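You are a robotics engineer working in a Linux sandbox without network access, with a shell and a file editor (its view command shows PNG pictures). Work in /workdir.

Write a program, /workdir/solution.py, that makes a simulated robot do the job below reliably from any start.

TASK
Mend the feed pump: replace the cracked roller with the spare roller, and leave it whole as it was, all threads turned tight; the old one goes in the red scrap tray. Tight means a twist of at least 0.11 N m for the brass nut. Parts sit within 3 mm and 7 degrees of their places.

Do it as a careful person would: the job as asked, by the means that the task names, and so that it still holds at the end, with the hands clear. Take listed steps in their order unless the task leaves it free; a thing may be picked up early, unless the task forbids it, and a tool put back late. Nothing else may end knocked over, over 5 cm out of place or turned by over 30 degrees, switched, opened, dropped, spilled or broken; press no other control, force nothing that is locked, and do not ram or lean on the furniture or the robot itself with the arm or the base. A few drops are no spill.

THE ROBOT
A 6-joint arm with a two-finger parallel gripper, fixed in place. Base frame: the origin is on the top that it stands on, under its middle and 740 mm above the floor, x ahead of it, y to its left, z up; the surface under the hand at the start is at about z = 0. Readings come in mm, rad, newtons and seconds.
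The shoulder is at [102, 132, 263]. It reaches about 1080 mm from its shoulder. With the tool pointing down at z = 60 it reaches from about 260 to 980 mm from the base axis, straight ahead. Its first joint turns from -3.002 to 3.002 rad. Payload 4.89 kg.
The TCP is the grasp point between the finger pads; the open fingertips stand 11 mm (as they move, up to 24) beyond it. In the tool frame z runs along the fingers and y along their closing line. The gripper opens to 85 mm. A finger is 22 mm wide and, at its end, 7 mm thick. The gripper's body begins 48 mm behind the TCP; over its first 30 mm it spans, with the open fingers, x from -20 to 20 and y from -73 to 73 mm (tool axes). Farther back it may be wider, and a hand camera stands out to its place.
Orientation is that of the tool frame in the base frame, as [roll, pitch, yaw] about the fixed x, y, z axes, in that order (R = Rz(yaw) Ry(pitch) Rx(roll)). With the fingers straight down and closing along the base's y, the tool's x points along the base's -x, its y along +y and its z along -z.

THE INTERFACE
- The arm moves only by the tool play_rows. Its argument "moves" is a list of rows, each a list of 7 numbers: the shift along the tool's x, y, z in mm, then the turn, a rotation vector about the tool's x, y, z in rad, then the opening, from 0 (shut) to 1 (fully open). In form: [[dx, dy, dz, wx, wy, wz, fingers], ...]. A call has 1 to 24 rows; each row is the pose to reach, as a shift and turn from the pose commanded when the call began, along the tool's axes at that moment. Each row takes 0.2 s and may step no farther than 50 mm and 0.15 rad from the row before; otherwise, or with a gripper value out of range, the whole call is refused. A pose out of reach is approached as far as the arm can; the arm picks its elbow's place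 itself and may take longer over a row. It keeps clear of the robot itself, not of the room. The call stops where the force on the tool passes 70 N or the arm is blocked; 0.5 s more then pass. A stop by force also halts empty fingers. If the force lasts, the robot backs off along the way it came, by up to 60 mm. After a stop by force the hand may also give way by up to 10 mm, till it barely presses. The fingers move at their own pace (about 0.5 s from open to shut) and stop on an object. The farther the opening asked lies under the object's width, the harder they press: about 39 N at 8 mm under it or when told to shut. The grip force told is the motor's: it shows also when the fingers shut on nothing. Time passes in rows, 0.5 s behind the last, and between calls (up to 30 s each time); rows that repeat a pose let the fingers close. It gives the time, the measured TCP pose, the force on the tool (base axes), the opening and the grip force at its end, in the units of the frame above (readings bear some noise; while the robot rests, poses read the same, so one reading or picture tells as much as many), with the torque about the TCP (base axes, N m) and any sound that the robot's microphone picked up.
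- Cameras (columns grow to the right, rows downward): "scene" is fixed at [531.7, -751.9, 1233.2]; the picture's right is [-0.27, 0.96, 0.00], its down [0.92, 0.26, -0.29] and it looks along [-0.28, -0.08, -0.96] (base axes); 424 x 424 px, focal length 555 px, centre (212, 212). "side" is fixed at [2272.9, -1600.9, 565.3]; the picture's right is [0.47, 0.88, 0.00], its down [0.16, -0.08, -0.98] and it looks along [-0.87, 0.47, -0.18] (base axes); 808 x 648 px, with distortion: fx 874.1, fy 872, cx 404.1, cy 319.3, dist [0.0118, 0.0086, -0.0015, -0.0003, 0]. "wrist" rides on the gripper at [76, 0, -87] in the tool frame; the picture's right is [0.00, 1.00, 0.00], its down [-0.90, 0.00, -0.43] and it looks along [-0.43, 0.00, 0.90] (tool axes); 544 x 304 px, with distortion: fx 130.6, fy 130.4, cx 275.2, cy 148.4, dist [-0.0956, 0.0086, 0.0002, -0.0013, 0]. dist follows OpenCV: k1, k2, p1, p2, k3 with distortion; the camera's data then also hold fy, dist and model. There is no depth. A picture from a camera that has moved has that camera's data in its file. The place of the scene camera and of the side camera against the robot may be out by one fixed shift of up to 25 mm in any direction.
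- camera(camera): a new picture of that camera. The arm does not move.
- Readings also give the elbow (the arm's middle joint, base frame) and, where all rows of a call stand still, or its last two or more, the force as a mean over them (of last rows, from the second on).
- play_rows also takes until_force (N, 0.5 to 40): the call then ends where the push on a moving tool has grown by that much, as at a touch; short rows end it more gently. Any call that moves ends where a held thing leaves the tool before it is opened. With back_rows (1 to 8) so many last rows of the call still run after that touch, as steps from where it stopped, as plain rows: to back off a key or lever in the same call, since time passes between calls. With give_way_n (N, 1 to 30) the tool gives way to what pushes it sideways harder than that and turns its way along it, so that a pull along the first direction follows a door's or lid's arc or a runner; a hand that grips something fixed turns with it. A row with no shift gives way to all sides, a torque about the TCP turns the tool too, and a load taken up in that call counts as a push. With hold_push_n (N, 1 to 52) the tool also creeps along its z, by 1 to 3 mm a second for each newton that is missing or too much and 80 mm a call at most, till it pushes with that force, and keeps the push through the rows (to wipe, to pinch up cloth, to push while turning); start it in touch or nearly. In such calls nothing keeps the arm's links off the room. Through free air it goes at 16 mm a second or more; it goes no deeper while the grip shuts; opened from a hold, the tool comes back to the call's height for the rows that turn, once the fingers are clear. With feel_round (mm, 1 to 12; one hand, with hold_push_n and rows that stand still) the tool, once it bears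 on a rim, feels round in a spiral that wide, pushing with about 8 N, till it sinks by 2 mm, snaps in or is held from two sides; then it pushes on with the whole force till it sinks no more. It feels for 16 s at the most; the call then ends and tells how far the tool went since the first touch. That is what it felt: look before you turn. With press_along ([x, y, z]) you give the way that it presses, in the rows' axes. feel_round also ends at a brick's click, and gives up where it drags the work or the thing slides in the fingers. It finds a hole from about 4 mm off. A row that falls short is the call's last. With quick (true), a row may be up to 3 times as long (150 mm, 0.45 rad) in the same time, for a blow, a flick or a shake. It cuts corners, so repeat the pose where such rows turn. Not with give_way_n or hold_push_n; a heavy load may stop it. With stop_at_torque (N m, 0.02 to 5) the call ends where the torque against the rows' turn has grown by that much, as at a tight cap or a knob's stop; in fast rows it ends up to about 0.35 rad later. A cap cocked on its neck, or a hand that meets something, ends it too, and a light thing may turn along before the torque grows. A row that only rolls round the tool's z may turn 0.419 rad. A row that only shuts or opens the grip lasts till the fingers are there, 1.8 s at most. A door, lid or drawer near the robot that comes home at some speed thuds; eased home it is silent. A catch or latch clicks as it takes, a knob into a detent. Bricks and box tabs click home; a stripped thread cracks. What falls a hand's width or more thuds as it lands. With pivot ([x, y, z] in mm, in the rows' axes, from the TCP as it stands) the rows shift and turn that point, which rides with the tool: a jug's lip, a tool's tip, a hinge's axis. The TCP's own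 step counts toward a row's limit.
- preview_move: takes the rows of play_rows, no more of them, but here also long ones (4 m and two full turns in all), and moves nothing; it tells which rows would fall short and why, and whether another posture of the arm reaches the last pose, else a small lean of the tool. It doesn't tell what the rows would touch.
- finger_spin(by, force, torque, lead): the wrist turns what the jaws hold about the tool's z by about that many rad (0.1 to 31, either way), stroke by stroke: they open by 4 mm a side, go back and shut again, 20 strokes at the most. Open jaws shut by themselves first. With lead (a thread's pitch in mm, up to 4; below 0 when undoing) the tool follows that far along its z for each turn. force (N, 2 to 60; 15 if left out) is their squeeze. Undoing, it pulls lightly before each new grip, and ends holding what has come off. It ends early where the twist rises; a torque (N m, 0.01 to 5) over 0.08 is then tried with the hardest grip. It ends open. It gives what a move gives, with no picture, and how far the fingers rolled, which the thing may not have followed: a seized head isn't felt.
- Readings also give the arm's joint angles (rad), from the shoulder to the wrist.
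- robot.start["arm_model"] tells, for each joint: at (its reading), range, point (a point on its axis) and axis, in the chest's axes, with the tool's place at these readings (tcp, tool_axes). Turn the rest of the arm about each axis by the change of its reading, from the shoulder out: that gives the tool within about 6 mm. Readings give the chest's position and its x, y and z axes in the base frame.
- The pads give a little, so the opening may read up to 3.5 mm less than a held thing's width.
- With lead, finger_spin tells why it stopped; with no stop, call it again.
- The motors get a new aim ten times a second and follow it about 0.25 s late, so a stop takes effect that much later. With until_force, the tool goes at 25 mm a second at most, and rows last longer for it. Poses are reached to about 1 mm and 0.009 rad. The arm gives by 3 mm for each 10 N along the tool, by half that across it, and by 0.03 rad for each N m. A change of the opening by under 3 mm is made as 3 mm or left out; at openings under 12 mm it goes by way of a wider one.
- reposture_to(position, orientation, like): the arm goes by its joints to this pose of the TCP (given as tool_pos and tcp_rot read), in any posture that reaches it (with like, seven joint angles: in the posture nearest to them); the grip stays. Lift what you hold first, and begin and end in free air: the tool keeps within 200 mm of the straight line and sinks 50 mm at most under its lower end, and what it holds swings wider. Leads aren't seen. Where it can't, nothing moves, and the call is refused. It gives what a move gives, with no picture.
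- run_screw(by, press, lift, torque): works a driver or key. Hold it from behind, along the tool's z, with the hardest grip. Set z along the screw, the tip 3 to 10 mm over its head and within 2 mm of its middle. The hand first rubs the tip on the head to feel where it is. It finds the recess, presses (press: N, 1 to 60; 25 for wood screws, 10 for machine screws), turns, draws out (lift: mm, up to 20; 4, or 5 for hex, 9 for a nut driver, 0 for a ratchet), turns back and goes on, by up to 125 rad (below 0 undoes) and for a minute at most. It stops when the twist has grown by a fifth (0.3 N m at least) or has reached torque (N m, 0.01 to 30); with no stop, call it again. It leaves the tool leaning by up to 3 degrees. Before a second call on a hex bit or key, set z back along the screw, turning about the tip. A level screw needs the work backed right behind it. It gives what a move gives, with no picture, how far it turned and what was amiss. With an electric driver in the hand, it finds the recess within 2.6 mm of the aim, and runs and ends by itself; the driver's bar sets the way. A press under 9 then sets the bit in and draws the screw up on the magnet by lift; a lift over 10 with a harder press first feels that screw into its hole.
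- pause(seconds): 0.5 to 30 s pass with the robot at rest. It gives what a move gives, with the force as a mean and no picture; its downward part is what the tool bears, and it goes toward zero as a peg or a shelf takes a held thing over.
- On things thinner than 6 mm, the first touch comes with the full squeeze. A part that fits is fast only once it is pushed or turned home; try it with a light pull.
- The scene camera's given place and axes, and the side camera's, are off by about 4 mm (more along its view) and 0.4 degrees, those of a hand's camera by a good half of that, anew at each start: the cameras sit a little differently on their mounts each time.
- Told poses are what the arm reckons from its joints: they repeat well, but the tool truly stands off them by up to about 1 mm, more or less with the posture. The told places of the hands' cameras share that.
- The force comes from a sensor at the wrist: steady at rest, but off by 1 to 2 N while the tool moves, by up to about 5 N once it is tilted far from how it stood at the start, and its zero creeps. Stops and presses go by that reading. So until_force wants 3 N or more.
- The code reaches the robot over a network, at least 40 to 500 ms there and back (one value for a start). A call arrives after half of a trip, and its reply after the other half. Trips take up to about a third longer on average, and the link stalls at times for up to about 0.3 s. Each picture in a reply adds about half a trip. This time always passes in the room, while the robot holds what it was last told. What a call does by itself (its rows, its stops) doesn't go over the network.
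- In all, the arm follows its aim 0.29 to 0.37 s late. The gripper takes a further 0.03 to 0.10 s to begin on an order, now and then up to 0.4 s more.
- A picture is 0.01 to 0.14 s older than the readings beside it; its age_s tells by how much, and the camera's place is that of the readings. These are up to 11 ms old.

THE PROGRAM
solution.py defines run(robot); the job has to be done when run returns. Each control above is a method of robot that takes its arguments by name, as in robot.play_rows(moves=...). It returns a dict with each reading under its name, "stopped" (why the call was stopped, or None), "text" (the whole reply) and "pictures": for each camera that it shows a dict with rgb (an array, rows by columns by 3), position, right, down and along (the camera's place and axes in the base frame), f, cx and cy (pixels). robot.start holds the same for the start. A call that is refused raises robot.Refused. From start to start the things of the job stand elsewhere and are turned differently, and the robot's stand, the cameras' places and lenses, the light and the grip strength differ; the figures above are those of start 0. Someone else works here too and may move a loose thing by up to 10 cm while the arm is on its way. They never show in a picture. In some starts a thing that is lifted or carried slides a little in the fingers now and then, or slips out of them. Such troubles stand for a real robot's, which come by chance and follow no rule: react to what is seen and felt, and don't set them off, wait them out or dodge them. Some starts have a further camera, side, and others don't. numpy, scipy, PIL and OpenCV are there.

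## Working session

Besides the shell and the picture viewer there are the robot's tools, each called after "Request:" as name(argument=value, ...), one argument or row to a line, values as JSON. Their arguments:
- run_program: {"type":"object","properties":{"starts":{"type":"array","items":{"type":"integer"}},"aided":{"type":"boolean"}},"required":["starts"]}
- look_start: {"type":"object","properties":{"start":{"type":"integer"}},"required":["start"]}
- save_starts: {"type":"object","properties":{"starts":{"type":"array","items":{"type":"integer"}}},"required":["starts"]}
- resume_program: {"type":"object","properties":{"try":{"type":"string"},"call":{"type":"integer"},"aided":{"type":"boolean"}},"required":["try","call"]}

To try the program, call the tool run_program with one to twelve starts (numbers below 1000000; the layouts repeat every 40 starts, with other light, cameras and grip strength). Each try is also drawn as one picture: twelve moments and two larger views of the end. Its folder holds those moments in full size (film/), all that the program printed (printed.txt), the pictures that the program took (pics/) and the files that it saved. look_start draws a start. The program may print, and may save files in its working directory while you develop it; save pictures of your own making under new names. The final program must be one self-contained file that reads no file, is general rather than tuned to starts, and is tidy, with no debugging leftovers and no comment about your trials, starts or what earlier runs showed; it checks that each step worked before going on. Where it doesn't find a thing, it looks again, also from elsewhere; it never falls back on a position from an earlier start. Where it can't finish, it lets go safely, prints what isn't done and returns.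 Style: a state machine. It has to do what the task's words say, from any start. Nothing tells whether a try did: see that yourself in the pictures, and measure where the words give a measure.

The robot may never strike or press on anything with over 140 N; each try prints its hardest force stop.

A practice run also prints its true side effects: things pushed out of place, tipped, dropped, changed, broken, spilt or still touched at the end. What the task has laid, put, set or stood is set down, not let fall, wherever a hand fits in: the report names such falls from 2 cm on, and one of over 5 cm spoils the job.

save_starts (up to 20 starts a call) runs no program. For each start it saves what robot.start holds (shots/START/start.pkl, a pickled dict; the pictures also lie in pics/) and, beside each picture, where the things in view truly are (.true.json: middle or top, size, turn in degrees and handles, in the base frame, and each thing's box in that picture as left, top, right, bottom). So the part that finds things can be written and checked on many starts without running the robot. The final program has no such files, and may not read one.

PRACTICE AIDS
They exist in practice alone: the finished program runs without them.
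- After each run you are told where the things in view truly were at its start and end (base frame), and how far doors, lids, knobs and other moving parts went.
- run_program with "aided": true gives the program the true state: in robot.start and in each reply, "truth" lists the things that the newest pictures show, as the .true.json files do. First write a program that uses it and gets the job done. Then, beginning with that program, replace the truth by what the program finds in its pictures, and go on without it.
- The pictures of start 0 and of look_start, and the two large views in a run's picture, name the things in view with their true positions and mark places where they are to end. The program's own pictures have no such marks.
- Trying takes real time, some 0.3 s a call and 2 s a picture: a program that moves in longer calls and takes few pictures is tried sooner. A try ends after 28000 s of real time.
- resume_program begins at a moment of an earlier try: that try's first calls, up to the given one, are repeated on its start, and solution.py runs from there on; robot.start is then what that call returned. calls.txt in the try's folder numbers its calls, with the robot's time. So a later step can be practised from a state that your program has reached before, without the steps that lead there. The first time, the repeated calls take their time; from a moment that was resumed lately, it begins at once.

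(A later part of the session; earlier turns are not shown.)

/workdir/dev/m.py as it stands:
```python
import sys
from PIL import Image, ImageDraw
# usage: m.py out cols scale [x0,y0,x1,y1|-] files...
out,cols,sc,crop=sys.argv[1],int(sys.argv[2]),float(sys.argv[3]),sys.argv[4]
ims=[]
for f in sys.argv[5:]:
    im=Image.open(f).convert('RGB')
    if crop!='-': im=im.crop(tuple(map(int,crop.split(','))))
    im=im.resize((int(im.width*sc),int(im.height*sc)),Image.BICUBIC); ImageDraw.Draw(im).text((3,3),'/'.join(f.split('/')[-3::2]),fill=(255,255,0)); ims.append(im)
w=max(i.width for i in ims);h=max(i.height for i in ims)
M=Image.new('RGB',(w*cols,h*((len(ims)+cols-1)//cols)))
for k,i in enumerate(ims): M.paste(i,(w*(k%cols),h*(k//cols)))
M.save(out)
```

Request:
run_program(
  starts=[1,2,3,4,8,10,15,28,30,33,35,38],
  aided=true,
)

```text
start 1: the program ran to its end; ended at 13 s after 10 calls; force stops 0; side effects: none; picture: runs/008_start1/film.png
truly, at the start (base frame, mm): spare roller middle [554.0, -598.0, 10.0], turned 36.0 degrees; pump roller middle [660.0, -399.0, 77.0], turned 45.0 degrees; pump roller middle [632.0, -427.0, 77.0], turned 45.0 degrees; roller retainer middle [658.0, -425.0, 95.0], turned 45.0 degrees; brass nut middle [654.0, -421.0, 110.0], turned 45.0 degrees; pump cover middle [654.0, -421.0, 98.0], turned 45.0 degrees; cracked roller middle [670.0, -437.0, 77.0], turned 45.0 degrees; red scrap tray inside top [848.0, -234.0, 4.0], turned 45.0 degrees; air sparger middle [312.0, -275.0, 71.0], turned -135.0 degrees; acidity probe middle [278.0, -308.0, 61.0], turned -135.0 degrees; harvest tube middle [261.0, -257.0, 63.0], turned -135.0 degrees; oxygen probe middle [244.0, -342.0, 61.0], turned -135.0 degrees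; stirrer shaft middle [227.0, -291.0, 72.0], turned -135.0 degrees; temperature probe middle [210.0, -376.0, 61.0], turned -135.0 degrees; exhaust condenser middle [193.0, -325.0, 54.0], turned -135.0 degrees; probe holder middle [244.0, -308.0, 18.0], turned -135.0 degrees
truly, at the end (base frame, mm): spare roller middle [554.0, -598.0, 10.0], turned 36.0 degrees; pump roller middle [660.0, -399.0, 77.0], turned 45.0 degrees; pump roller middle [632.0, -427.0, 77.0], turned 45.0 degrees; roller retainer middle [658.0, -425.0, 95.0], turned 45.0 degrees; brass nut middle [654.0, -421.0, 110.0], turned 45.0 degrees; pump cover middle [654.0, -421.0, 98.0], turned 45.0 degrees; cracked roller middle [670.0, -437.0, 77.0], turned 45.0 degrees; red scrap tray inside top [848.0, -234.0, 4.0], turned 45.0 degrees; feed pump middle [658.0, -425.0, 57.0], turned 45.0 degrees; pump leaflet middle [342.0, -527.0, 133.0], turned 42.0 degrees; acidity probe middle [278.0, -308.0, 61.0], turned -135.0 degrees; air sparger middle [312.0, -275.0, 71.0], turned -135.0 degrees; oxygen probe middle [244.0, -342.0, 61.0], turned -135.0 degrees; temperature probe middle [210.0, -376.0, 61.0], turned -135.0 degrees; probe holder middle [244.0, -308.0, 18.0], turned -135.0 degrees; fermenter leaflet middle [632.0, -165.0, 133.0], turned -135.0 degrees
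1 go t 1.3 p [342.1, -326.9, 340.3] rot [-3.138, 0.0, -3.14] F [-0.5, 0.5, 0.7] T [-0.08, -0.06, -0.02] w 85.2 0.1 J7 -1.175 stop None []
2 go t 4.3 p [696.5, -462.6, 339.4] rot [3.14, 0.0, 2.36] F [0.4, 0.3, 0.5] T [-0.06, 0.07, 0.01] w 51.1 0.0 J7 -0.017 stop None []
3 go t 6.5 p [707.8, -474.3, 189.7] rot [3.14, 0.002, 2.36] F [-0.5, -0.6, 0.5] T [0.07, -0.07, 0.01] w 51.1 0.2 J7 -0.019 stop None []
4 go t 8.4 p [653.6, -420.8, 184.5] rot [3.14, 0.005, 2.36] F [-0.4, -0.2, 0.1] T [0.03, -0.05, 0.01] w 51.1 0.1 J7 -0.021 stop None []
5 go t 11.2 p [553.7, -597.8, 185.2] rot [3.138, 0.002, 2.36] F [-0.1, 0.4, -0.1] T [-0.06, 0.0, 0.0] w 51.1 0.0 J7 -0.274 stop None []
6 go t 12.7 p [554.0, -597.7, 109.9] rot [3.14, 0.0, 2.36] F [0.0, 0.2, 0.3] T [-0.03, 0.01, 0.01] w 51.1 0.0 J7 -0.274 stop None []

start 2: the program ran to its end; ended at 11 s after 10 calls; force stops 0; side effects: none; picture: runs/008_start2/film.png
truly, at the start (base frame, mm): spare roller middle [64.0, -795.0, 10.0], turned 118.0 degrees; pump roller middle [285.0, -698.0, 77.0], turned 0.0 degrees; pump roller middle [245.0, -698.0, 77.0], turned 0.0 degrees; roller retainer middle [265.0, -715.0, 95.0], turned 0.0 degrees; brass nut middle [265.0, -710.0, 110.0], turned 0.0 degrees; pump cover middle [265.0, -710.0, 98.0], turned 0.0 degrees; cracked roller middle [265.0, -733.0, 77.0], turned 0.0 degrees; red scrap tray inside top [535.0, -715.0, 4.0], turned 0.0 degrees; fermenter leaflet middle [430.0, -513.0, 133.0], turned 180.0 degrees; air sparger middle [126.0, -365.0, 71.0], turned 180.0 degrees; fermenter vessel middle [255.0, -250.0, 68.0], turned -180.0 degrees; harvest tube middle [103.0, -316.0, 63.0], turned -180.0 degrees; head plate middle [565.0, -295.0, 16.0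], turned 180.0 degrees; acidity probe middle [79.0, -364.0, 61.0], turned 180.0 degrees; stirrer shaft middle [55.0, -316.0, 72.0], turned -180.0 degrees; feed pump middle [265.0, -716.0, 57.0], turned 0.0 degrees
truly, at the end (base frame, mm): spare roller middle [64.0, -795.0, 10.0], turned 118.0 degrees; pump roller middle [285.0, -698.0, 77.0], turned 0.0 degrees; pump roller middle [245.0, -698.0, 77.0], turned 0.0 degrees; roller retainer middle [265.0, -715.0, 95.0], turned 0.0 degrees; brass nut middle [265.0, -710.0, 110.0], turned 0.0 degrees; pump cover middle [265.0, -710.0, 98.0], turned 0.0 degrees; cracked roller middle [265.0, -733.0, 77.0], turned 0.0 degrees; red scrap tray inside top [535.0, -715.0, 4.0], turned 0.0 degrees; feed pump middle [265.0, -716.0, 57.0], turned 0.0 degrees; pump leaflet middle [-28.0, -534.0, 133.0], turned 0.0 degrees; acidity probe middle [79.0, -364.0, 61.0], turned 180.0 degrees; air sparger middle [126.0, -365.0, 71.0], turned 180.0 degrees; oxygen probe middle [31.0, -364.0, 61.0], turned 180.0 degrees; temperature probe middle [-17.0, -364.0, 61.0], turned 180.0 degrees
1 go t 0.9 p [374.8, -425.0, 339.7] rot [-3.14, 0.0, -3.141] F [0.2, 0.0, 0.1] T [-0.01, 0.02, 0.0] w 85.3 0.0 J7 -1.19 stop None []
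2 go t 4.1 p [264.6, -770.1, 340.3] rot [-3.14, -0.003, 1.571] F [0.0, 0.2, -0.1] T [-0.03, 0.01, 0.0] w 51.2 0.1 J7 0.091 stop None []
3 go t 5.7 p [265.2, -786.4, 189.8] rot [-3.14, -0.003, 1.573] F [0.0, 0.1, -0.1] T [-0.01, 0.0, 0.02] w 51.2 0.0 J7 0.087 stop None []
4 go t 7.2 p [265.1, -710.0, 184.7] rot [-3.14, -0.002, 1.573] F [-0.1, -0.3, -0.3] T [0.05, -0.02, 0.01] w 51.2 0.1 J7 0.096 stop None []
5 go t 9.4 p [63.4, -794.8, 184.8] rot [-3.141, -0.003, 1.573] F [0.4, 0.0, -0.2] T [0.01, 0.06, 0.01] w 51.2 0.0 J7 -0.166 stop None []
6 go t 10.5 p [63.6, -795.4, 110.3] rot [-3.14, -0.003, 1.573] F [-0.3, 0.2, 0.1] T [-0.02, -0.03, 0.03] w 51.2 0.0 J7 -0.166 stop None []

start 3: the program ran to its end; ended at 12 s after 10 calls; force stops 0; side effects: none; picture: runs/008_start3/film.png
truly, at the start (base frame, mm): spare roller middle [805.0, -43.0, 10.0], turned 43.0 degrees; pump roller middle [748.0, 185.0, 77.0], turned 90.0 degrees; pump roller middle [748.0, 145.0, 77.0], turned 90.0 degrees; roller retainer middle [766.0, 165.0, 95.0], turned 90.0 degrees; brass nut middle [760.0, 165.0, 110.0], turned 90.0 degrees; pump cover middle [760.0, 165.0, 98.0], turned 90.0 degrees; cracked roller middle [783.0, 165.0, 77.0], turned 90.0 degrees; red scrap tray inside top [765.0, 435.0, 4.0], turned 90.0 degrees; head plate middle [345.0, 465.0, 16.0], turned -90.0 degrees; thumb nut middle [200.0, 397.0, 8.0], turned -90.0 degrees; fermenter leaflet middle [564.0, 330.0, 133.0], turned -90.0 degrees; fermenter vessel middle [300.0, 155.0, 68.0], turned -90.0 degrees; impeller middle [172.0, 215.0, 9.0], turned -90.0 degrees
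truly, at the end (base frame, mm): spare roller middle [805.0, -43.0, 10.0], turned 43.0 degrees; pump roller middle [748.0, 185.0, 77.0], turned 90.0 degrees; pump roller middle [748.0, 145.0, 77.0], turned 90.0 degrees; roller retainer middle [766.0, 165.0, 95.0], turned 90.0 degrees; brass nut middle [760.0, 165.0, 110.0], turned 90.0 degrees; pump cover middle [760.0, 165.0, 98.0], turned 90.0 degrees; cracked roller middle [783.0, 165.0, 77.0], turned 90.0 degrees; red scrap tray inside top [765.0, 435.0, 4.0], turned 90.0 degrees; feed pump middle [766.0, 165.0, 57.0], turned 90.0 degrees; pump leaflet middle [559.0, -126.0, 133.0], turned 87.0 degrees; acidity probe middle [414.0, -21.0, 61.0], turned -90.0 degrees; oxygen probe middle [414.0, -69.0, 61.0], turned -90.0 degrees; air sparger middle [415.0, 26.0, 71.0], turned -90.0 degrees; probe holder middle [390.0, -45.0, 18.0], turned -90.0 degrees; harvest tube middle [366.0, 3.0, 63.0], turned -90.0 degrees
1 go t 1.0 p [307.6, 412.0, 379.3] rot [3.141, 0.002, -3.14] F [-0.2, -0.2, -0.1] T [0.03, -0.03, 0.0] w 85.2 0.1 J7 0.745 stop None []
2 go t 4.8 p [819.5, 164.0, 339.5] rot [3.141, 0.0, -3.14] F [-0.4, -0.2, -0.4] T [0.02, -0.07, -0.01] w 51.2 0.0 J7 0.037 stop None []
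3 go t 6.7 p [835.5, 163.8, 189.8] rot [3.141, 0.0, -3.14] F [0.5, -0.2, 0.0] T [0.02, 0.04, 0.0] w 51.2 0.1 J7 0.037 stop None []
4 go t 8.1 p [759.3, 164.2, 185.1] rot [3.141, 0.003, -3.14] F [0.2, -0.1, -0.4] T [0.04, 0.03, 0.0] w 51.2 0.0 J7 0.04 stop None []
5 go t 10.3 p [804.2, -43.9, 185.0] rot [3.14, 0.0, -3.14] F [0.0, -0.2, 0.3] T [0.03, -0.02, -0.01] w 51.2 0.0 J7 -0.243 stop None []
6 go t 11.5 p [804.6, -44.0, 109.8] rot [3.141, 0.0, -3.14] F [-0.3, -0.1, 0.4] T [0.02, -0.05, 0.0] w 51.2 0.0 J7 -0.243 stop None []

start 4: the program ran to its end; ended at 9 s after 10 calls; force stops 0; side effects: none; picture: runs/008_start4/film.png
truly, at the start (base frame, mm): spare roller middle [903.0, 107.0, 10.0], turned -76.0 degrees; pump roller middle [749.0, 185.0, 77.0], turned 90.0 degrees; pump roller middle [749.0, 145.0, 77.0], turned 90.0 degrees; roller retainer middle [766.0, 165.0, 95.0], turned 90.0 degrees; brass nut middle [760.0, 165.0, 110.0], turned 90.0 degrees; pump cover middle [760.0, 165.0, 98.0], turned 90.0 degrees; cracked roller middle [783.0, 165.0, 77.0], turned 90.0 degrees; red scrap tray inside top [765.0, 435.0, 4.0], turned 90.0 degrees; fermenter leaflet middle [564.0, 330.0, 133.0], turned -90.0 degrees; air sparger middle [415.0, 26.0, 71.0], turned -90.0 degrees; feed pump middle [766.0, 165.0, 57.0], turned 90.0 degrees; harvest tube middle [366.0, 3.0, 63.0], turned -90.0 degrees; acidity probe middle [414.0, -21.0, 61.0], turned -90.0 degrees; fermenter vessel middle [300.0, 155.0, 68.0], turned -90.0 degrees; oxygen probe middle [414.0, -69.0, 61.0], turned -90.0 degrees; stirrer shaft middle [366.0, -45.0, 72.0], turned -90.0 degrees
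truly, at the end (base frame, mm): spare roller middle [903.0, 107.0, 10.0], turned -76.0 degrees; pump roller middle [749.0, 185.0, 77.0], turned 90.0 degrees; pump roller middle [749.0, 145.0, 77.0], turned 90.0 degrees; roller retainer middle [766.0, 165.0, 95.0], turned 90.0 degrees; brass nut middle [760.0, 165.0, 110.0], turned 90.0 degrees; pump cover middle [760.0, 165.0, 98.0], turned 90.0 degrees; cracked roller middle [783.0, 165.0, 77.0], turned 90.0 degrees; red scrap tray inside top [765.0, 435.0, 4.0], turned 90.0 degrees; feed pump middle [766.0, 165.0, 57.0], turned 90.0 degrees; pump leaflet middle [637.0, -135.0, 133.0], turned 86.0 degrees; scrap tray middle [765.0, 435.0, 11.0], turned 90.0 degrees; fermenter leaflet middle [564.0, 330.0, 133.0], turned -90.0 degrees
1 go t 1.0 p [547.3, 225.2, 339.9] rot [3.141, 0.0, 3.141] F [-0.5, 0.2, -0.1] T [-0.03, -0.07, 0.01] w 85.2 0.0 J7 0.18 stop None []
2 go t 3.1 p [820.2, 165.3, 339.9] rot [3.141, -0.002, 3.141] F [-1.1, 0.2, -0.1] T [-0.02, -0.14, 0.0] w 51.2 0.0 J7 0.04 stop None []
3 go t 4.8 p [835.9, 164.9, 189.7] rot [3.141, -0.002, 3.141] F [-0.2, 0.4, 0.4] T [-0.06, -0.04, 0.0] w 51.2 0.1 J7 0.038 stop None []
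4 go t 6.0 p [759.9, 165.0, 185.2] rot [-3.141, 0.004, 3.141] F [0.0, 0.5, 0.6] T [-0.06, 0.02, 0.01] w 51.2 0.0 J7 0.044 stop None []
5 go t 7.7 p [903.2, 107.1, 185.3] rot [-3.141, -0.002, 3.142] F [-0.6, 0.9, 0.4] T [-0.14, -0.09, 0.02] w 51.2 0.1 J7 -0.033 stop None []
6 go t 8.8 p [903.5, 107.4, 109.8] rot [-3.141, 0.0, 3.142] F [-0.3, 0.3, 0.6] T [-0.04, -0.04, 0.02] w 51.2 0.1 J7 -0.033 stop None []

start 8: the program ran to its end; ended at 12 s after 10 calls; force stops 0; side effects: none; picture: runs/008_start8/film.png
truly, at the start (base frame, mm): spare roller middle [605.0, -413.0, 10.0], turned 40.0 degrees; pump roller middle [731.0, -328.0, 77.0], turned 45.0 degrees; pump roller middle [703.0, -356.0, 77.0], turned 45.0 degrees; roller retainer middle [729.0, -354.0, 95.0], turned 45.0 degrees; brass nut middle [725.0, -350.0, 110.0], turned 45.0 degrees; pump cover middle [725.0, -350.0, 98.0], turned 45.0 degrees; cracked roller middle [741.0, -366.0, 77.0], turned 45.0 degrees; red scrap tray inside top [919.0, -163.0, 4.0], turned 45.0 degrees; pump leaflet middle [382.0, -434.0, 133.0], turned 47.0 degrees; air sparger middle [383.0, -204.0, 71.0], turned -135.0 degrees; oxygen probe middle [315.0, -271.0, 61.0], turned -135.0 degrees; temperature probe middle [281.0, -305.0, 61.0], turned -135.0 degrees; acidity probe middle [349.0, -237.0, 61.0], turned -135.0 degrees; harvest tube middle [332.0, -186.0, 63.0], turned -135.0 degrees; stirrer shaft middle [298.0, -220.0, 72.0], turned -135.0 degrees; exhaust condenser middle [264.0, -254.0, 54.0], turned -135.0 degrees
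truly, at the end (base frame, mm): spare roller middle [605.0, -413.0, 10.0], turned 40.0 degrees; pump roller middle [731.0, -328.0, 77.0], turned 45.0 degrees; pump roller middle [703.0, -356.0, 77.0], turned 45.0 degrees; roller retainer middle [729.0, -354.0, 95.0], turned 45.0 degrees; brass nut middle [725.0, -350.0, 110.0], turned 45.0 degrees; pump cover middle [725.0, -350.0, 98.0], turned 45.0 degrees; cracked roller middle [741.0, -366.0, 77.0], turned 45.0 degrees; red scrap tray inside top [919.0, -163.0, 4.0], turned 45.0 degrees; feed pump middle [729.0, -354.0, 57.0], turned 45.0 degrees; pump leaflet middle [382.0, -434.0, 133.0], turned 47.0 degrees; air sparger middle [383.0, -204.0, 71.0], turned -135.0 degrees; acidity probe middle [349.0, -237.0, 61.0], turned -135.0 degrees; oxygen probe middle [315.0, -271.0, 61.0], turned -135.0 degrees; fermenter leaflet middle [703.0, -95.0, 133.0], turned -135.0 degrees; temperature probe middle [281.0, -305.0, 61.0], turned -135.0 degrees; probe holder middle [315.0, -237.0, 18.0], turned -135.0 degrees
1 go t 1.0 p [383.5, -355.4, 376.0] rot [3.142, 0.0, 3.141] F [0.0, 0.0, -0.1] T [0.0, 0.0, 0.0] w 85.1 0.0 J7 -1.115 stop None []
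2 go t 4.0 p [767.5, -392.3, 339.5] rot [-3.136, -0.004, 2.356] F [-0.5, 0.2, 0.0] T [-0.03, -0.06, 0.0] w 51.3 0.1 J7 0.115 stop None []
3 go t 6.2 p [778.5, -403.7, 190.2] rot [3.141, 0.0, 2.356] F [-0.1, -0.1, 0.3] T [0.01, 0.0, 0.01] w 51.3 0.0 J7 0.11 stop None []
4 go t 7.9 p [725.0, -349.1, 185.0] rot [3.14, 0.004, 2.356] F [0.4, -0.1, 0.0] T [0.02, 0.05, -0.01] w 51.3 0.1 J7 0.122 stop None []
5 go t 10.2 p [604.4, -412.7, 184.7] rot [3.14, 0.002, 2.356] F [-0.2, 0.1, 0.2] T [-0.01, -0.01, -0.02] w 51.3 0.0 J7 -0.061 stop None []
6 go t 11.5 p [605.0, -412.9, 110.5] rot [-3.141, 0.0, 2.357] F [-0.3, 0.3, 0.1] T [-0.05, -0.04, 0.0] w 51.3 0.1 J7 -0.061 stop None []

start 10: the program ran to its end; ended at 13 s after 10 calls; force stops 0; side effects: none; picture: runs/008_start10/film.png
truly, at the start (base frame, mm): spare roller middle [505.0, -660.0, 10.0], turned 170.0 degrees; pump roller middle [589.0, -469.0, 77.0], turned 45.0 degrees; pump roller middle [561.0, -497.0, 77.0], turned 45.0 degrees; roller retainer middle [587.0, -496.0, 95.0], turned 45.0 degrees; brass nut middle [583.0, -492.0, 110.0], turned 45.0 degrees; pump cover middle [583.0, -492.0, 98.0], turned 45.0 degrees; cracked roller middle [600.0, -508.0, 77.0], turned 45.0 degrees; red scrap tray inside top [778.0, -304.0, 4.0], turned 45.0 degrees; air sparger middle [241.0, -346.0, 71.0], turned -135.0 degrees; harvest tube middle [190.0, -327.0, 63.0], turned -135.0 degrees; acidity probe middle [207.0, -378.0, 61.0], turned -135.0 degrees; oxygen probe middle [173.0, -412.0, 61.0], turned -135.0 degrees; stirrer shaft middle [156.0, -361.0, 72.0], turned -135.0 degrees; temperature probe middle [139.0, -446.0, 61.0], turned -135.0 degrees; exhaust condenser middle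 [122.0, -395.0, 54.0], turned -135.0 degrees; probe holder middle [173.0, -378.0, 18.0], turned -135.0 degrees
truly, at the end (base frame, mm): spare roller middle [505.0, -660.0, 10.0], turned 170.0 degrees; pump roller middle [589.0, -469.0, 77.0], turned 45.0 degrees; pump roller middle [561.0, -497.0, 77.0], turned 45.0 degrees; roller retainer middle [587.0, -496.0, 95.0], turned 45.0 degrees; brass nut middle [583.0, -492.0, 110.0], turned 45.0 degrees; pump cover middle [583.0, -492.0, 98.0], turned 45.0 degrees; cracked roller middle [600.0, -508.0, 77.0], turned 45.0 degrees; red scrap tray inside top [778.0, -304.0, 4.0], turned 45.0 degrees; feed pump middle [588.0, -496.0, 57.0], turned 45.0 degrees; pump leaflet middle [272.0, -608.0, 133.0], turned 45.0 degrees; air sparger middle [241.0, -346.0, 71.0], turned -135.0 degrees; acidity probe middle [207.0, -378.0, 61.0], turned -135.0 degrees; oxygen probe middle [173.0, -412.0, 61.0], turned -135.0 degrees; temperature probe middle [139.0, -446.0, 61.0], turned -135.0 degrees; fermenter leaflet middle [561.0, -236.0, 133.0], turned -135.0 degrees; probe holder middle [173.0, -378.0, 18.0], turned -135.0 degrees
1 go t 0.9 p [299.1, -383.2, 340.3] rot [-3.14, 0.0, -3.142] F [0.0, 0.1, -0.3] T [-0.01, 0.0, 0.0] w 85.3 0.1 J7 -1.314 stop None []
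2 go t 3.6 p [625.6, -534.1, 339.9] rot [3.14, 0.0, 2.353] F [0.0, -0.6, 0.1] T [0.07, -0.01, 0.02] w 51.2 0.0 J7 -0.141 stop None []
3 go t 5.6 p [636.3, -545.6, 189.8] rot [3.138, 0.002, 2.354] F [-0.2, 0.7, 0.3] T [-0.1, -0.03, 0.02] w 51.2 0.1 J7 -0.141 stop None []
4 go t 7.3 p [582.3, -491.6, 184.9] rot [3.138, 0.005, 2.354] F [0.1, 0.1, -0.2] T [0.0, 0.01, 0.02] w 51.2 0.1 J7 -0.157 stop None []
5 go t 10.3 p [505.4, -659.0, 184.7] rot [3.14, 0.003, 2.354] F [-0.2, 0.0, -0.4] T [0.0, -0.04, 0.02] w 51.2 0.0 J7 -0.36 stop None []
6 go t 12.4 p [504.5, -659.3, 110.1] rot [3.138, 0.003, 2.354] F [0.2, -0.1, -0.5] T [0.02, 0.03, 0.02] w 51.2 0.1 J7 -0.361 stop None []

start 15: the program ran to its end; ended at 12 s after 10 calls; force stops 0; side effects: none; picture: runs/008_start15/film.png
truly, at the start (base frame, mm): spare roller middle [871.0, -112.0, 10.0], turned 121.0 degrees; pump roller middle [699.0, -165.0, 77.0], turned 90.0 degrees; pump roller middle [699.0, -205.0, 77.0], turned 90.0 degrees; roller retainer middle [716.0, -185.0, 95.0], turned 90.0 degrees; brass nut middle [710.0, -185.0, 110.0], turned 90.0 degrees; pump cover middle [710.0, -185.0, 98.0], turned 90.0 degrees; cracked roller middle [733.0, -185.0, 77.0], turned 90.0 degrees; red scrap tray inside top [715.0, 85.0, 4.0], turned 90.0 degrees; temperature probe middle [364.0, -467.0, 61.0], turned -90.0 degrees; oxygen probe middle [364.0, -419.0, 61.0], turned -90.0 degrees; stirrer shaft middle [316.0, -395.0, 72.0], turned -90.0 degrees; exhaust condenser middle [316.0, -443.0, 54.0], turned -90.0 degrees; air sparger middle [365.0, -324.0, 71.0], turned -90.0 degrees; harvest tube middle [316.0, -347.0, 63.0], turned -90.0 degrees; acidity probe middle [364.0,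 -371.0, 61.0], turned -90.0 degrees; pump leaflet middle [548.0, -486.0, 133.0], turned 90.0 degrees
truly, at the end (base frame, mm): spare roller middle [871.0, -112.0, 10.0], turned 121.0 degrees; pump roller middle [699.0, -165.0, 77.0], turned 90.0 degrees; pump roller middle [699.0, -205.0, 77.0], turned 90.0 degrees; roller retainer middle [716.0, -185.0, 95.0], turned 90.0 degrees; brass nut middle [710.0, -185.0, 110.0], turned 90.0 degrees; pump cover middle [710.0, -185.0, 98.0], turned 90.0 degrees; cracked roller middle [733.0, -185.0, 77.0], turned 90.0 degrees; red scrap tray inside top [715.0, 85.0, 4.0], turned 90.0 degrees; feed pump middle [716.0, -185.0, 57.0], turned 90.0 degrees; scrap tray middle [715.0, 85.0, 11.0], turned 90.0 degrees; fermenter leaflet middle [514.0, -20.0, 133.0], turned -90.0 degrees
1 go t 0.9 p [358.6, -498.9, 368.2] rot [3.136, -0.003, 3.138] F [-0.1, -0.3, -0.3] T [0.04, -0.02, 0.0] w 85.2 0.0 J7 -1.26 stop None []
2 go t 4.2 p [770.2, -184.0, 339.5] rot [-3.142, -0.007, 3.138] F [0.4, -0.8, 0.9] T [0.1, 0.01, 0.0] w 51.2 0.0 J7 -0.433 stop None []
3 go t 5.8 p [785.8, -184.7, 189.8] rot [3.14, -0.004, 3.138] F [0.0, 0.0, 0.2] T [0.03, -0.02, 0.0] w 51.2 0.0 J7 -0.426 stop None []
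4 go t 6.9 p [709.4, -185.2, 185.6] rot [3.139, 0.002, 3.138] F [0.8, 0.2, 0.1] T [-0.02, 0.11, -0.03] w 51.2 0.1 J7 -0.475 stop None []
5 go t 9.5 p [871.0, -112.7, 185.2] rot [3.141, -0.002, 3.138] F [0.4, 0.0, 0.3] T [-0.01, 0.04, 0.01] w 51.2 0.0 J7 -0.298 stop None []
6 go t 11.4 p [871.5, -112.3, 110.3] rot [3.141, -0.002, 3.138] F [0.2, -0.2, 0.2] T [0.04, 0.04, 0.0] w 51.2 0.0 J7 -0.298 stop None []

start 28: the program ran to its end; ended at 12 s after 10 calls; force stops 0; side effects: none; picture: runs/008_start28/film.png
truly, at the start (base frame, mm): spare roller middle [283.0, -752.0, 10.0], turned 88.0 degrees; pump roller middle [377.0, -611.0, 77.0], turned 45.0 degrees; pump roller middle [349.0, -639.0, 77.0], turned 45.0 degrees; roller retainer middle [375.0, -637.0, 95.0], turned 45.0 degrees; brass nut middle [371.0, -633.0, 110.0], turned 45.0 degrees; pump cover middle [371.0, -633.0, 98.0], turned 45.0 degrees; cracked roller middle [387.0, -649.0, 77.0], turned 45.0 degrees; red scrap tray inside top [566.0, -445.0, 4.0], turned 45.0 degrees; air sparger middle [29.0, -487.0, 71.0], turned -135.0 degrees; harvest tube middle [-22.0, -469.0, 63.0], turned -135.0 degrees; acidity probe middle [-5.0, -520.0, 61.0], turned -135.0 degrees; fermenter leaflet middle [349.0, -377.0, 133.0], turned -135.0 degrees; stirrer shaft middle [-56.0, -503.0, 72.0], turned -135.0 degrees; oxygen probe middle [-39.0, -554.0, 61.0], turned -135.0 degrees; pump leaflet middle [33.0, -704.0, 133.0], turned 46.0 degrees; temperature probe middle [-73.0, -588.0, 61.0], turned -135.0 degrees
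truly, at the end (base frame, mm): spare roller middle [283.0, -752.0, 10.0], turned 88.0 degrees; pump roller middle [377.0, -611.0, 77.0], turned 45.0 degrees; pump roller middle [349.0, -639.0, 77.0], turned 45.0 degrees; roller retainer middle [375.0, -637.0, 95.0], turned 45.0 degrees; brass nut middle [371.0, -633.0, 110.0], turned 45.0 degrees; pump cover middle [371.0, -633.0, 98.0], turned 45.0 degrees; cracked roller middle [387.0, -649.0, 77.0], turned 45.0 degrees; red scrap tray inside top [566.0, -445.0, 4.0], turned 45.0 degrees; feed pump middle [375.0, -637.0, 57.0], turned 45.0 degrees; pump leaflet middle [33.0, -704.0, 133.0], turned 46.0 degrees; air sparger middle [29.0, -487.0, 71.0], turned -135.0 degrees; acidity probe middle [-5.0, -520.0, 61.0], turned -135.0 degrees; oxygen probe middle [-39.0, -554.0, 61.0], turned -135.0 degrees; fermenter leaflet middle [349.0, -377.0, 133.0], turned -135.0 degrees; temperature probe middle [-73.0, -588.0, 61.0], turned -135.0 degrees; probe holder middle [-39.0, -520.0, 18.0], turned -135.0 degrees
1 go t 0.9 p [154.1, -475.2, 364.3] rot [-3.142, 0.0, 3.141] F [-0.3, -0.1, 0.4] T [0.02, -0.04, 0.0] w 85.1 0.1 J7 -1.655 stop None []
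2 go t 3.5 p [414.0, -675.3, 340.2] rot [-3.14, -0.007, 2.358] F [-0.9, 0.1, 0.5] T [-0.02, -0.13, 0.0] w 51.1 0.0 J7 -0.48 stop None []
3 go t 5.4 p [425.1, -686.9, 190.2] rot [-3.14, -0.005, 2.359] F [-0.3, -0.3, -0.1] T [0.05, -0.05, 0.01] w 51.1 0.0 J7 -0.471 stop None []
4 go t 6.9 p [370.8, -633.0, 184.7] rot [-3.14, 0.0, 2.36] F [-0.4, -0.2, 0.2] T [0.05, -0.05, 0.01] w 51.1 0.1 J7 -0.522 stop None []
5 go t 9.7 p [283.5, -751.8, 185.1] rot [-3.139, -0.004, 2.36] F [0.4, -0.1, -0.4] T [0.01, 0.06, 0.0] w 51.1 0.1 J7 -0.67 stop None []
6 go t 11.8 p [282.6, -752.0, 110.2] rot [-3.139, -0.004, 2.36] F [0.0, -0.4, -0.6] T [0.04, 0.0, -0.01] w 51.1 0.1 J7 -0.672 stop None []

start 30: the program ran to its end; ended at 10 s after 10 calls; force stops 0; side effects: none; picture: runs/008_start30/film.png
truly, at the start (base frame, mm): spare roller middle [103.0, -946.0, 10.0], turned -105.0 degrees; pump roller middle [185.0, -749.0, 77.0], turned 0.0 degrees; pump roller middle [145.0, -749.0, 77.0], turned 0.0 degrees; roller retainer middle [165.0, -766.0, 95.0], turned 0.0 degrees; brass nut middle [165.0, -760.0, 110.0], turned 0.0 degrees; pump cover middle [165.0, -760.0, 98.0], turned 0.0 degrees; cracked roller middle [165.0, -783.0, 77.0], turned 0.0 degrees; red scrap tray inside top [435.0, -765.0, 4.0], turned 0.0 degrees; fermenter vessel middle [155.0, -300.0, 68.0], turned 180.0 degrees; fermenter leaflet middle [330.0, -564.0, 133.0], turned 180.0 degrees; air sparger middle [26.0, -415.0, 71.0], turned 180.0 degrees; harvest tube middle [3.0, -366.0, 63.0], turned -180.0 degrees; impeller middle [215.0, -172.0, 9.0], turned 180.0 degrees; head plate middle [465.0, -345.0, 16.0], turned 180.0 degrees; thumb nut middle [397.0, -200.0, 8.0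], turned 180.0 degrees; spacer sleeve middle [150.0, -165.0, 10.0], turned 180.0 degrees
truly, at the end (base frame, mm): spare roller middle [103.0, -946.0, 10.0], turned -105.0 degrees; pump roller middle [185.0, -749.0, 77.0], turned 0.0 degrees; pump roller middle [145.0, -749.0, 77.0], turned 0.0 degrees; roller retainer middle [165.0, -766.0, 95.0], turned 0.0 degrees; brass nut middle [165.0, -760.0, 110.0], turned 0.0 degrees; pump cover middle [165.0, -760.0, 98.0], turned 0.0 degrees; cracked roller middle [165.0, -783.0, 77.0], turned 0.0 degrees; red scrap tray inside top [435.0, -765.0, 4.0], turned 0.0 degrees; feed pump middle [165.0, -766.0, 57.0], turned 0.0 degrees; scrap tray middle [435.0, -765.0, 11.0], turned 0.0 degrees; pump leaflet middle [-125.0, -558.0, 133.0], turned 0.0 degrees; fermenter leaflet middle [330.0, -564.0, 133.0], turned 180.0 degrees; air sparger middle [26.0, -415.0, 71.0], turned 180.0 degrees
1 go t 1.1 p [267.5, -355.8, 340.2] rot [-3.141, 0.0, 3.141] F [0.3, 0.3, -0.5] T [-0.03, 0.04, -0.02] w 85.1 0.1 J7 -1.374 stop None []
2 go t 4.3 p [164.9, -819.7, 339.1] rot [-3.14, -0.004, 1.569] F [-0.1, 0.3, 0.1] T [-0.04, -0.02, 0.01] w 51.3 0.1 J7 -0.033 stop None []
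3 go t 6.0 p [165.0, -835.5, 189.7] rot [-3.14, -0.004, 1.571] F [0.3, 0.2, 0.1] T [-0.02, 0.05, 0.02] w 51.3 0.2 J7 -0.033 stop None []
4 go t 7.3 p [165.2, -759.5, 184.5] rot [-3.14, 0.0, 1.571] F [-0.1, 0.1, 0.0] T [0.01, -0.02, -0.01] w 51.3 0.1 J7 -0.037 stop None []
5 go t 8.8 p [98.6, -858.1, 184.3] rot [3.142, -0.004, 1.571] F [0.1, 0.1, -0.1] T [-0.03, 0.02, -0.01] w 51.3 0.0 J7 -0.112 stop None []
6 go t 9.9 p [99.2, -859.3, 109.3] rot [-3.14, -0.002, 1.571] F [0.2, 0.2, 0.4] T [-0.03, 0.03, 0.0] w 51.3 0.1 J7 -0.11 stop None []

start 33: the program ran to its end; ended at 12 s after 10 calls; force stops 1, the hardest at 89 N; side effects: small fermenter leaflet is still touched; picture: runs/008_start33/film.png
truly, at the start (base frame, mm): spare roller middle [313.0, -692.0, 10.0], turned 46.0 degrees; pump roller middle [185.0, -749.0, 77.0], turned 0.0 degrees; pump roller middle [145.0, -749.0, 77.0], turned 0.0 degrees; roller retainer middle [165.0, -766.0, 95.0], turned 0.0 degrees; brass nut middle [165.0, -760.0, 110.0], turned 0.0 degrees; pump cover middle [165.0, -760.0, 98.0], turned 0.0 degrees; cracked roller middle [165.0, -783.0, 77.0], turned 0.0 degrees; red scrap tray inside top [435.0, -765.0, 4.0], turned 0.0 degrees; pump leaflet middle [-109.0, -568.0, 133.0], turned -1.0 degrees
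truly, at the end (base frame, mm): spare roller middle [313.0, -692.0, 10.0], turned 46.0 degrees; pump roller middle [185.0, -749.0, 77.0], turned 0.0 degrees; pump roller middle [145.0, -749.0, 77.0], turned 0.0 degrees; roller retainer middle [165.0, -766.0, 95.0], turned 0.0 degrees; brass nut middle [165.0, -760.0, 110.0], turned 0.0 degrees; pump cover middle [165.0, -760.0, 98.0], turned 0.0 degrees; cracked roller middle [165.0, -783.0, 77.0], turned 0.0 degrees; red scrap tray inside top [435.0, -765.0, 4.0], turned 0.0 degrees; fermenter leaflet middle [330.0, -566.0, 134.0], turned -180.0 degrees; feed pump middle [165.0, -766.0, 57.0], turned 0.0 degrees; scrap tray middle [435.0, -765.0, 11.0], turned 0.0 degrees; air sparger middle [26.0, -415.0, 71.0], turned 180.0 degrees; rotor leaflet middle [696.0, -620.0, 133.0], turned 90.0 degrees; head plate middle [465.0, -345.0, 16.0], turned 180.0 degrees; fermenter vessel middle [155.0, -300.0, 68.0], turned -180.0 degrees; acidity probe middle [-21.0, -414.0, 61.0], turned 180.0 degrees
1 go t 0.9 p [-242.4, -737.3, 459.7] rot [-3.14, 0.0, -3.142] F [0.2, -0.1, 0.2] T [0.02, 0.03, 0.0] w 85.1 0.0 J7 -2.128 stop None []
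2 go t 4.1 p [165.5, -820.0, 339.8] rot [-3.14, -0.004, 1.572] F [0.2, -0.3, -0.2] T [0.01, 0.01, 0.01] w 51.2 0.0 J7 -0.037 stop None []
3 go t 5.9 p [164.8, -836.4, 189.9] rot [3.142, -0.004, 1.574] F [-0.2, -0.1, -0.1] T [0.02, -0.03, 0.02] w 51.2 0.1 J7 -0.038 stop None []
4 go t 7.2 p [163.7, -760.5, 184.9] rot [-3.142, 0.0, 1.575] F [0.2, -0.8, -0.3] T [0.13, 0.01, 0.0] w 51.2 0.0 J7 -0.044 stop None []
5 go t 9.2 p [312.7, -692.6, 184.4] rot [-3.14, -0.002, 1.575] F [-0.3, -0.3, -0.4] T [0.04, -0.04, 0.01] w 51.2 0.1 J7 0.164 stop None []
6 go t 11.4 p [312.5, -691.8, 170.3] rot [-3.138, -0.07, 1.579] F [-0.5, 2.2, 8.1] T [0.39, 0.04, 0.02] w 51.2 0.1 J7 0.155 stop stopped in row 2: the force on the tool passed its limit at 89 N (the readings are from after the stop); the commanded pose is now the measured one []

start 35: the program ran to its end; ended at 12 s after 10 calls; force stops 0; side effects: none; picture: runs/008_start35/film.png
truly, at the start (base frame, mm): spare roller middle [614.0, -412.0, 10.0], turned 82.0 degrees; pump roller middle [731.0, -328.0, 77.0], turned 45.0 degrees; pump roller middle [703.0, -356.0, 77.0], turned 45.0 degrees; roller retainer middle [729.0, -354.0, 95.0], turned 45.0 degrees; brass nut middle [725.0, -350.0, 110.0], turned 45.0 degrees; pump cover middle [725.0, -350.0, 98.0], turned 45.0 degrees; cracked roller middle [741.0, -366.0, 77.0], turned 45.0 degrees; red scrap tray inside top [919.0, -163.0, 4.0], turned 45.0 degrees; fermenter leaflet middle [703.0, -95.0, 133.0], turned -135.0 degrees; air sparger middle [383.0, -205.0, 71.0], turned -135.0 degrees; feed pump middle [729.0, -354.0, 57.0], turned 45.0 degrees; harvest tube middle [332.0, -186.0, 63.0], turned -135.0 degrees; acidity probe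 middle [349.0, -237.0, 61.0], turned -135.0 degrees; fermenter vessel middle [392.0, -32.0, 68.0], turned -135.0 degrees; pump leaflet middle [395.0, -411.0, 133.0], turned 45.0 degrees; oxygen probe middle [315.0, -271.0, 61.0], turned -135.0 degrees
truly, at the end (base frame, mm): spare roller middle [614.0, -412.0, 10.0], turned 82.0 degrees; pump roller middle [731.0, -328.0, 77.0], turned 45.0 degrees; pump roller middle [703.0, -356.0, 77.0], turned 45.0 degrees; roller retainer middle [729.0, -354.0, 95.0], turned 45.0 degrees; brass nut middle [725.0, -350.0, 110.0], turned 45.0 degrees; pump cover middle [725.0, -350.0, 98.0], turned 45.0 degrees; cracked roller middle [741.0, -366.0, 77.0], turned 45.0 degrees; red scrap tray inside top [919.0, -163.0, 4.0], turned 45.0 degrees; feed pump middle [729.0, -354.0, 57.0], turned 45.0 degrees; pump leaflet middle [395.0, -411.0, 133.0], turned 45.0 degrees; air sparger middle [383.0, -205.0, 71.0], turned -135.0 degrees; acidity probe middle [349.0, -237.0, 61.0], turned -135.0 degrees; fermenter leaflet middle [703.0, -95.0, 133.0], turned -135.0 degrees; probe holder middle [315.0, -237.0, 18.0], turned -135.0 degrees; harvest tube middle [332.0, -186.0, 63.0], turned -135.0 degrees; scrap tray middle [919.0, -163.0, 11.0], turned 45.0 degrees
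1 go t 1.0 p [605.2, -177.0, 339.6] rot [3.142, 0.0, 3.14] F [0.1, -0.3, -0.3] T [0.06, 0.03, -0.02] w 85.2 0.0 J7 -0.55 stop None []
2 go t 3.6 p [767.3, -392.2, 339.4] rot [3.14, -0.002, 2.356] F [0.2, 0.6, -0.1] T [-0.08, 0.04, -0.01] w 51.1 0.0 J7 0.112 stop None []
3 go t 5.8 p [778.8, -403.4, 189.7] rot [3.14, 0.0, 2.358] F [-0.4, -0.4, 0.9] T [0.06, -0.06, 0.02] w 51.1 0.0 J7 0.108 stop None []
4 go t 7.6 p [725.0, -349.2, 185.0] rot [3.14, 0.003, 2.358] F [-0.2, -0.5, 0.0] T [0.1, -0.03, 0.01] w 51.1 0.1 J7 0.12 stop None []
5 go t 9.9 p [613.8, -412.0, 185.0] rot [3.138, 0.002, 2.358] F [0.7, -0.1, -0.2] T [0.04, 0.11, 0.01] w 51.1 0.2 J7 -0.052 stop None []
6 go t 11.2 p [614.3, -411.4, 109.9] rot [3.14, 0.0, 2.358] F [-0.1, -0.3, 0.3] T [0.05, -0.02, 0.02] w 51.1 0.2 J7 -0.051 stop None []

start 38: the program ran to its end; ended at 17 s after 10 calls; force stops 0; side effects: none; picture: runs/008_start38/film.png
truly, at the start (base frame, mm): spare roller middle [204.0, -789.0, 10.0], turned 177.0 degrees; pump roller middle [377.0, -611.0, 77.0], turned 45.0 degrees; pump roller middle [349.0, -639.0, 77.0], turned 45.0 degrees; roller retainer middle [375.0, -637.0, 95.0], turned 45.0 degrees; brass nut middle [371.0, -633.0, 110.0], turned 45.0 degrees; pump cover middle [371.0, -633.0, 98.0], turned 45.0 degrees; cracked roller middle [387.0, -649.0, 77.0], turned 45.0 degrees; red scrap tray inside top [566.0, -445.0, 4.0], turned 45.0 degrees; rotor leaflet middle [648.0, -158.0, 133.0], turned 135.0 degrees
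truly, at the end (base frame, mm): spare roller middle [204.0, -789.0, 10.0], turned 177.0 degrees; pump roller middle [377.0, -611.0, 77.0], turned 45.0 degrees; pump roller middle [349.0, -639.0, 77.0], turned 45.0 degrees; roller retainer middle [375.0, -637.0, 95.0], turned 45.0 degrees; brass nut middle [371.0, -633.0, 110.0], turned 45.0 degrees; pump cover middle [371.0, -633.0, 98.0], turned 45.0 degrees; cracked roller middle [387.0, -649.0, 77.0], turned 45.0 degrees; red scrap tray inside top [566.0, -445.0, 4.0], turned 45.0 degrees; pump leaflet middle [54.0, -738.0, 133.0], turned 49.0 degrees; feed pump middle [375.0, -637.0, 57.0], turned 45.0 degrees; oxygen probe middle [-39.0, -554.0, 61.0], turned -135.0 degrees; acidity probe middle [-5.0, -520.0, 61.0], turned -135.0 degrees; temperature probe middle [-73.0, -588.0, 61.0], turned -135.0 degrees; probe holder middle [-39.0, -520.0, 18.0], turned -135.0 degrees; exhaust condenser middle [-90.0, -537.0, 54.0], turned -135.0 degrees; fermenter leaflet middle [349.0, -377.0, 133.0], turned -135.0 degrees
1 go t 0.9 p [621.0, 113.9, 352.6] rot [3.14, 0.0, 3.142] F [-0.3, 0.2, 0.4] T [-0.04, -0.05, -0.01] w 85.1 0.0 J7 -0.037 stop None []
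2 go t 6.8 p [414.9, -674.9, 340.9] rot [-3.14, -0.001, 2.358] F [0.2, -0.7, -0.3] T [0.11, 0.02, 0.0] w 51.1 0.0 J7 -0.48 stop None []
3 go t 9.5 p [424.9, -686.5, 189.9] rot [-3.141, -0.001, 2.358] F [0.5, -0.8, 0.0] T [0.13, 0.08, 0.01] w 51.1 0.1 J7 -0.471 stop None []
4 go t 11.0 p [371.1, -632.8, 185.5] rot [-3.14, 0.002, 2.358] F [0.5, -1.0, -0.1] T [0.17, 0.07, -0.01] w 51.1 0.0 J7 -0.522 stop None []
5 go t 14.3 p [205.4, -789.1, 186.2] rot [-3.14, -0.002, 2.358] F [-0.2, -0.1, -0.7] T [0.01, -0.03, 0.0] w 51.1 0.2 J7 -0.773 stop None []
6 go t 16.3 p [205.3, -789.2, 110.4] rot [-3.14, -0.002, 2.358] F [-0.2, -0.4, -0.2] T [0.08, -0.03, 0.0] w 51.1 0.0 J7 -0.773 stop None []
```

```bash
cd /workdir; ls runs
```

```text
003_start19
004_start19
005_start19
006_start19
007_start19
008_start1
008_start10
008_start15
008_start2
008_start28
008_start3
008_start30
008_start33
008_start35
008_start38
008_start4
008_start8
```

```bash
cd /workdir; python3 dev/m.py /tmp/a.png 3 1 - runs/008_start*/pics/003_wrist.png; python3 dev/m.py /tmp/b.png 6 2 205,40,345,190 runs/008_start*/pics/009_wrist.png runs/008_start*/pics/01[3-4]_wrist.png; ls runs/008_start1/pics/*png
```

```text
runs/008_start1/pics/000_scene.png
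runs/008_start1/pics/000_side.png
runs/008_start1/pics/000_wrist.png
runs/008_start1/pics/003_wrist.png
runs/008_start1/pics/006_wrist.png
runs/008_start1/pics/008_wrist.png
runs/008_start1/pics/012_wrist.pngTraceback (most recent call last):
  File "/workdir/dev/m.py", line 7, in <module>
    im=Image.open(f).convert('RGB')
       ~~~~~~~~~~^^^
    fp = builtins.open(filename, "rb")
FileNotFoundError: [Errno 2] No such file or directory: 'runs/008_start*/pics/009_wrist.png'
```

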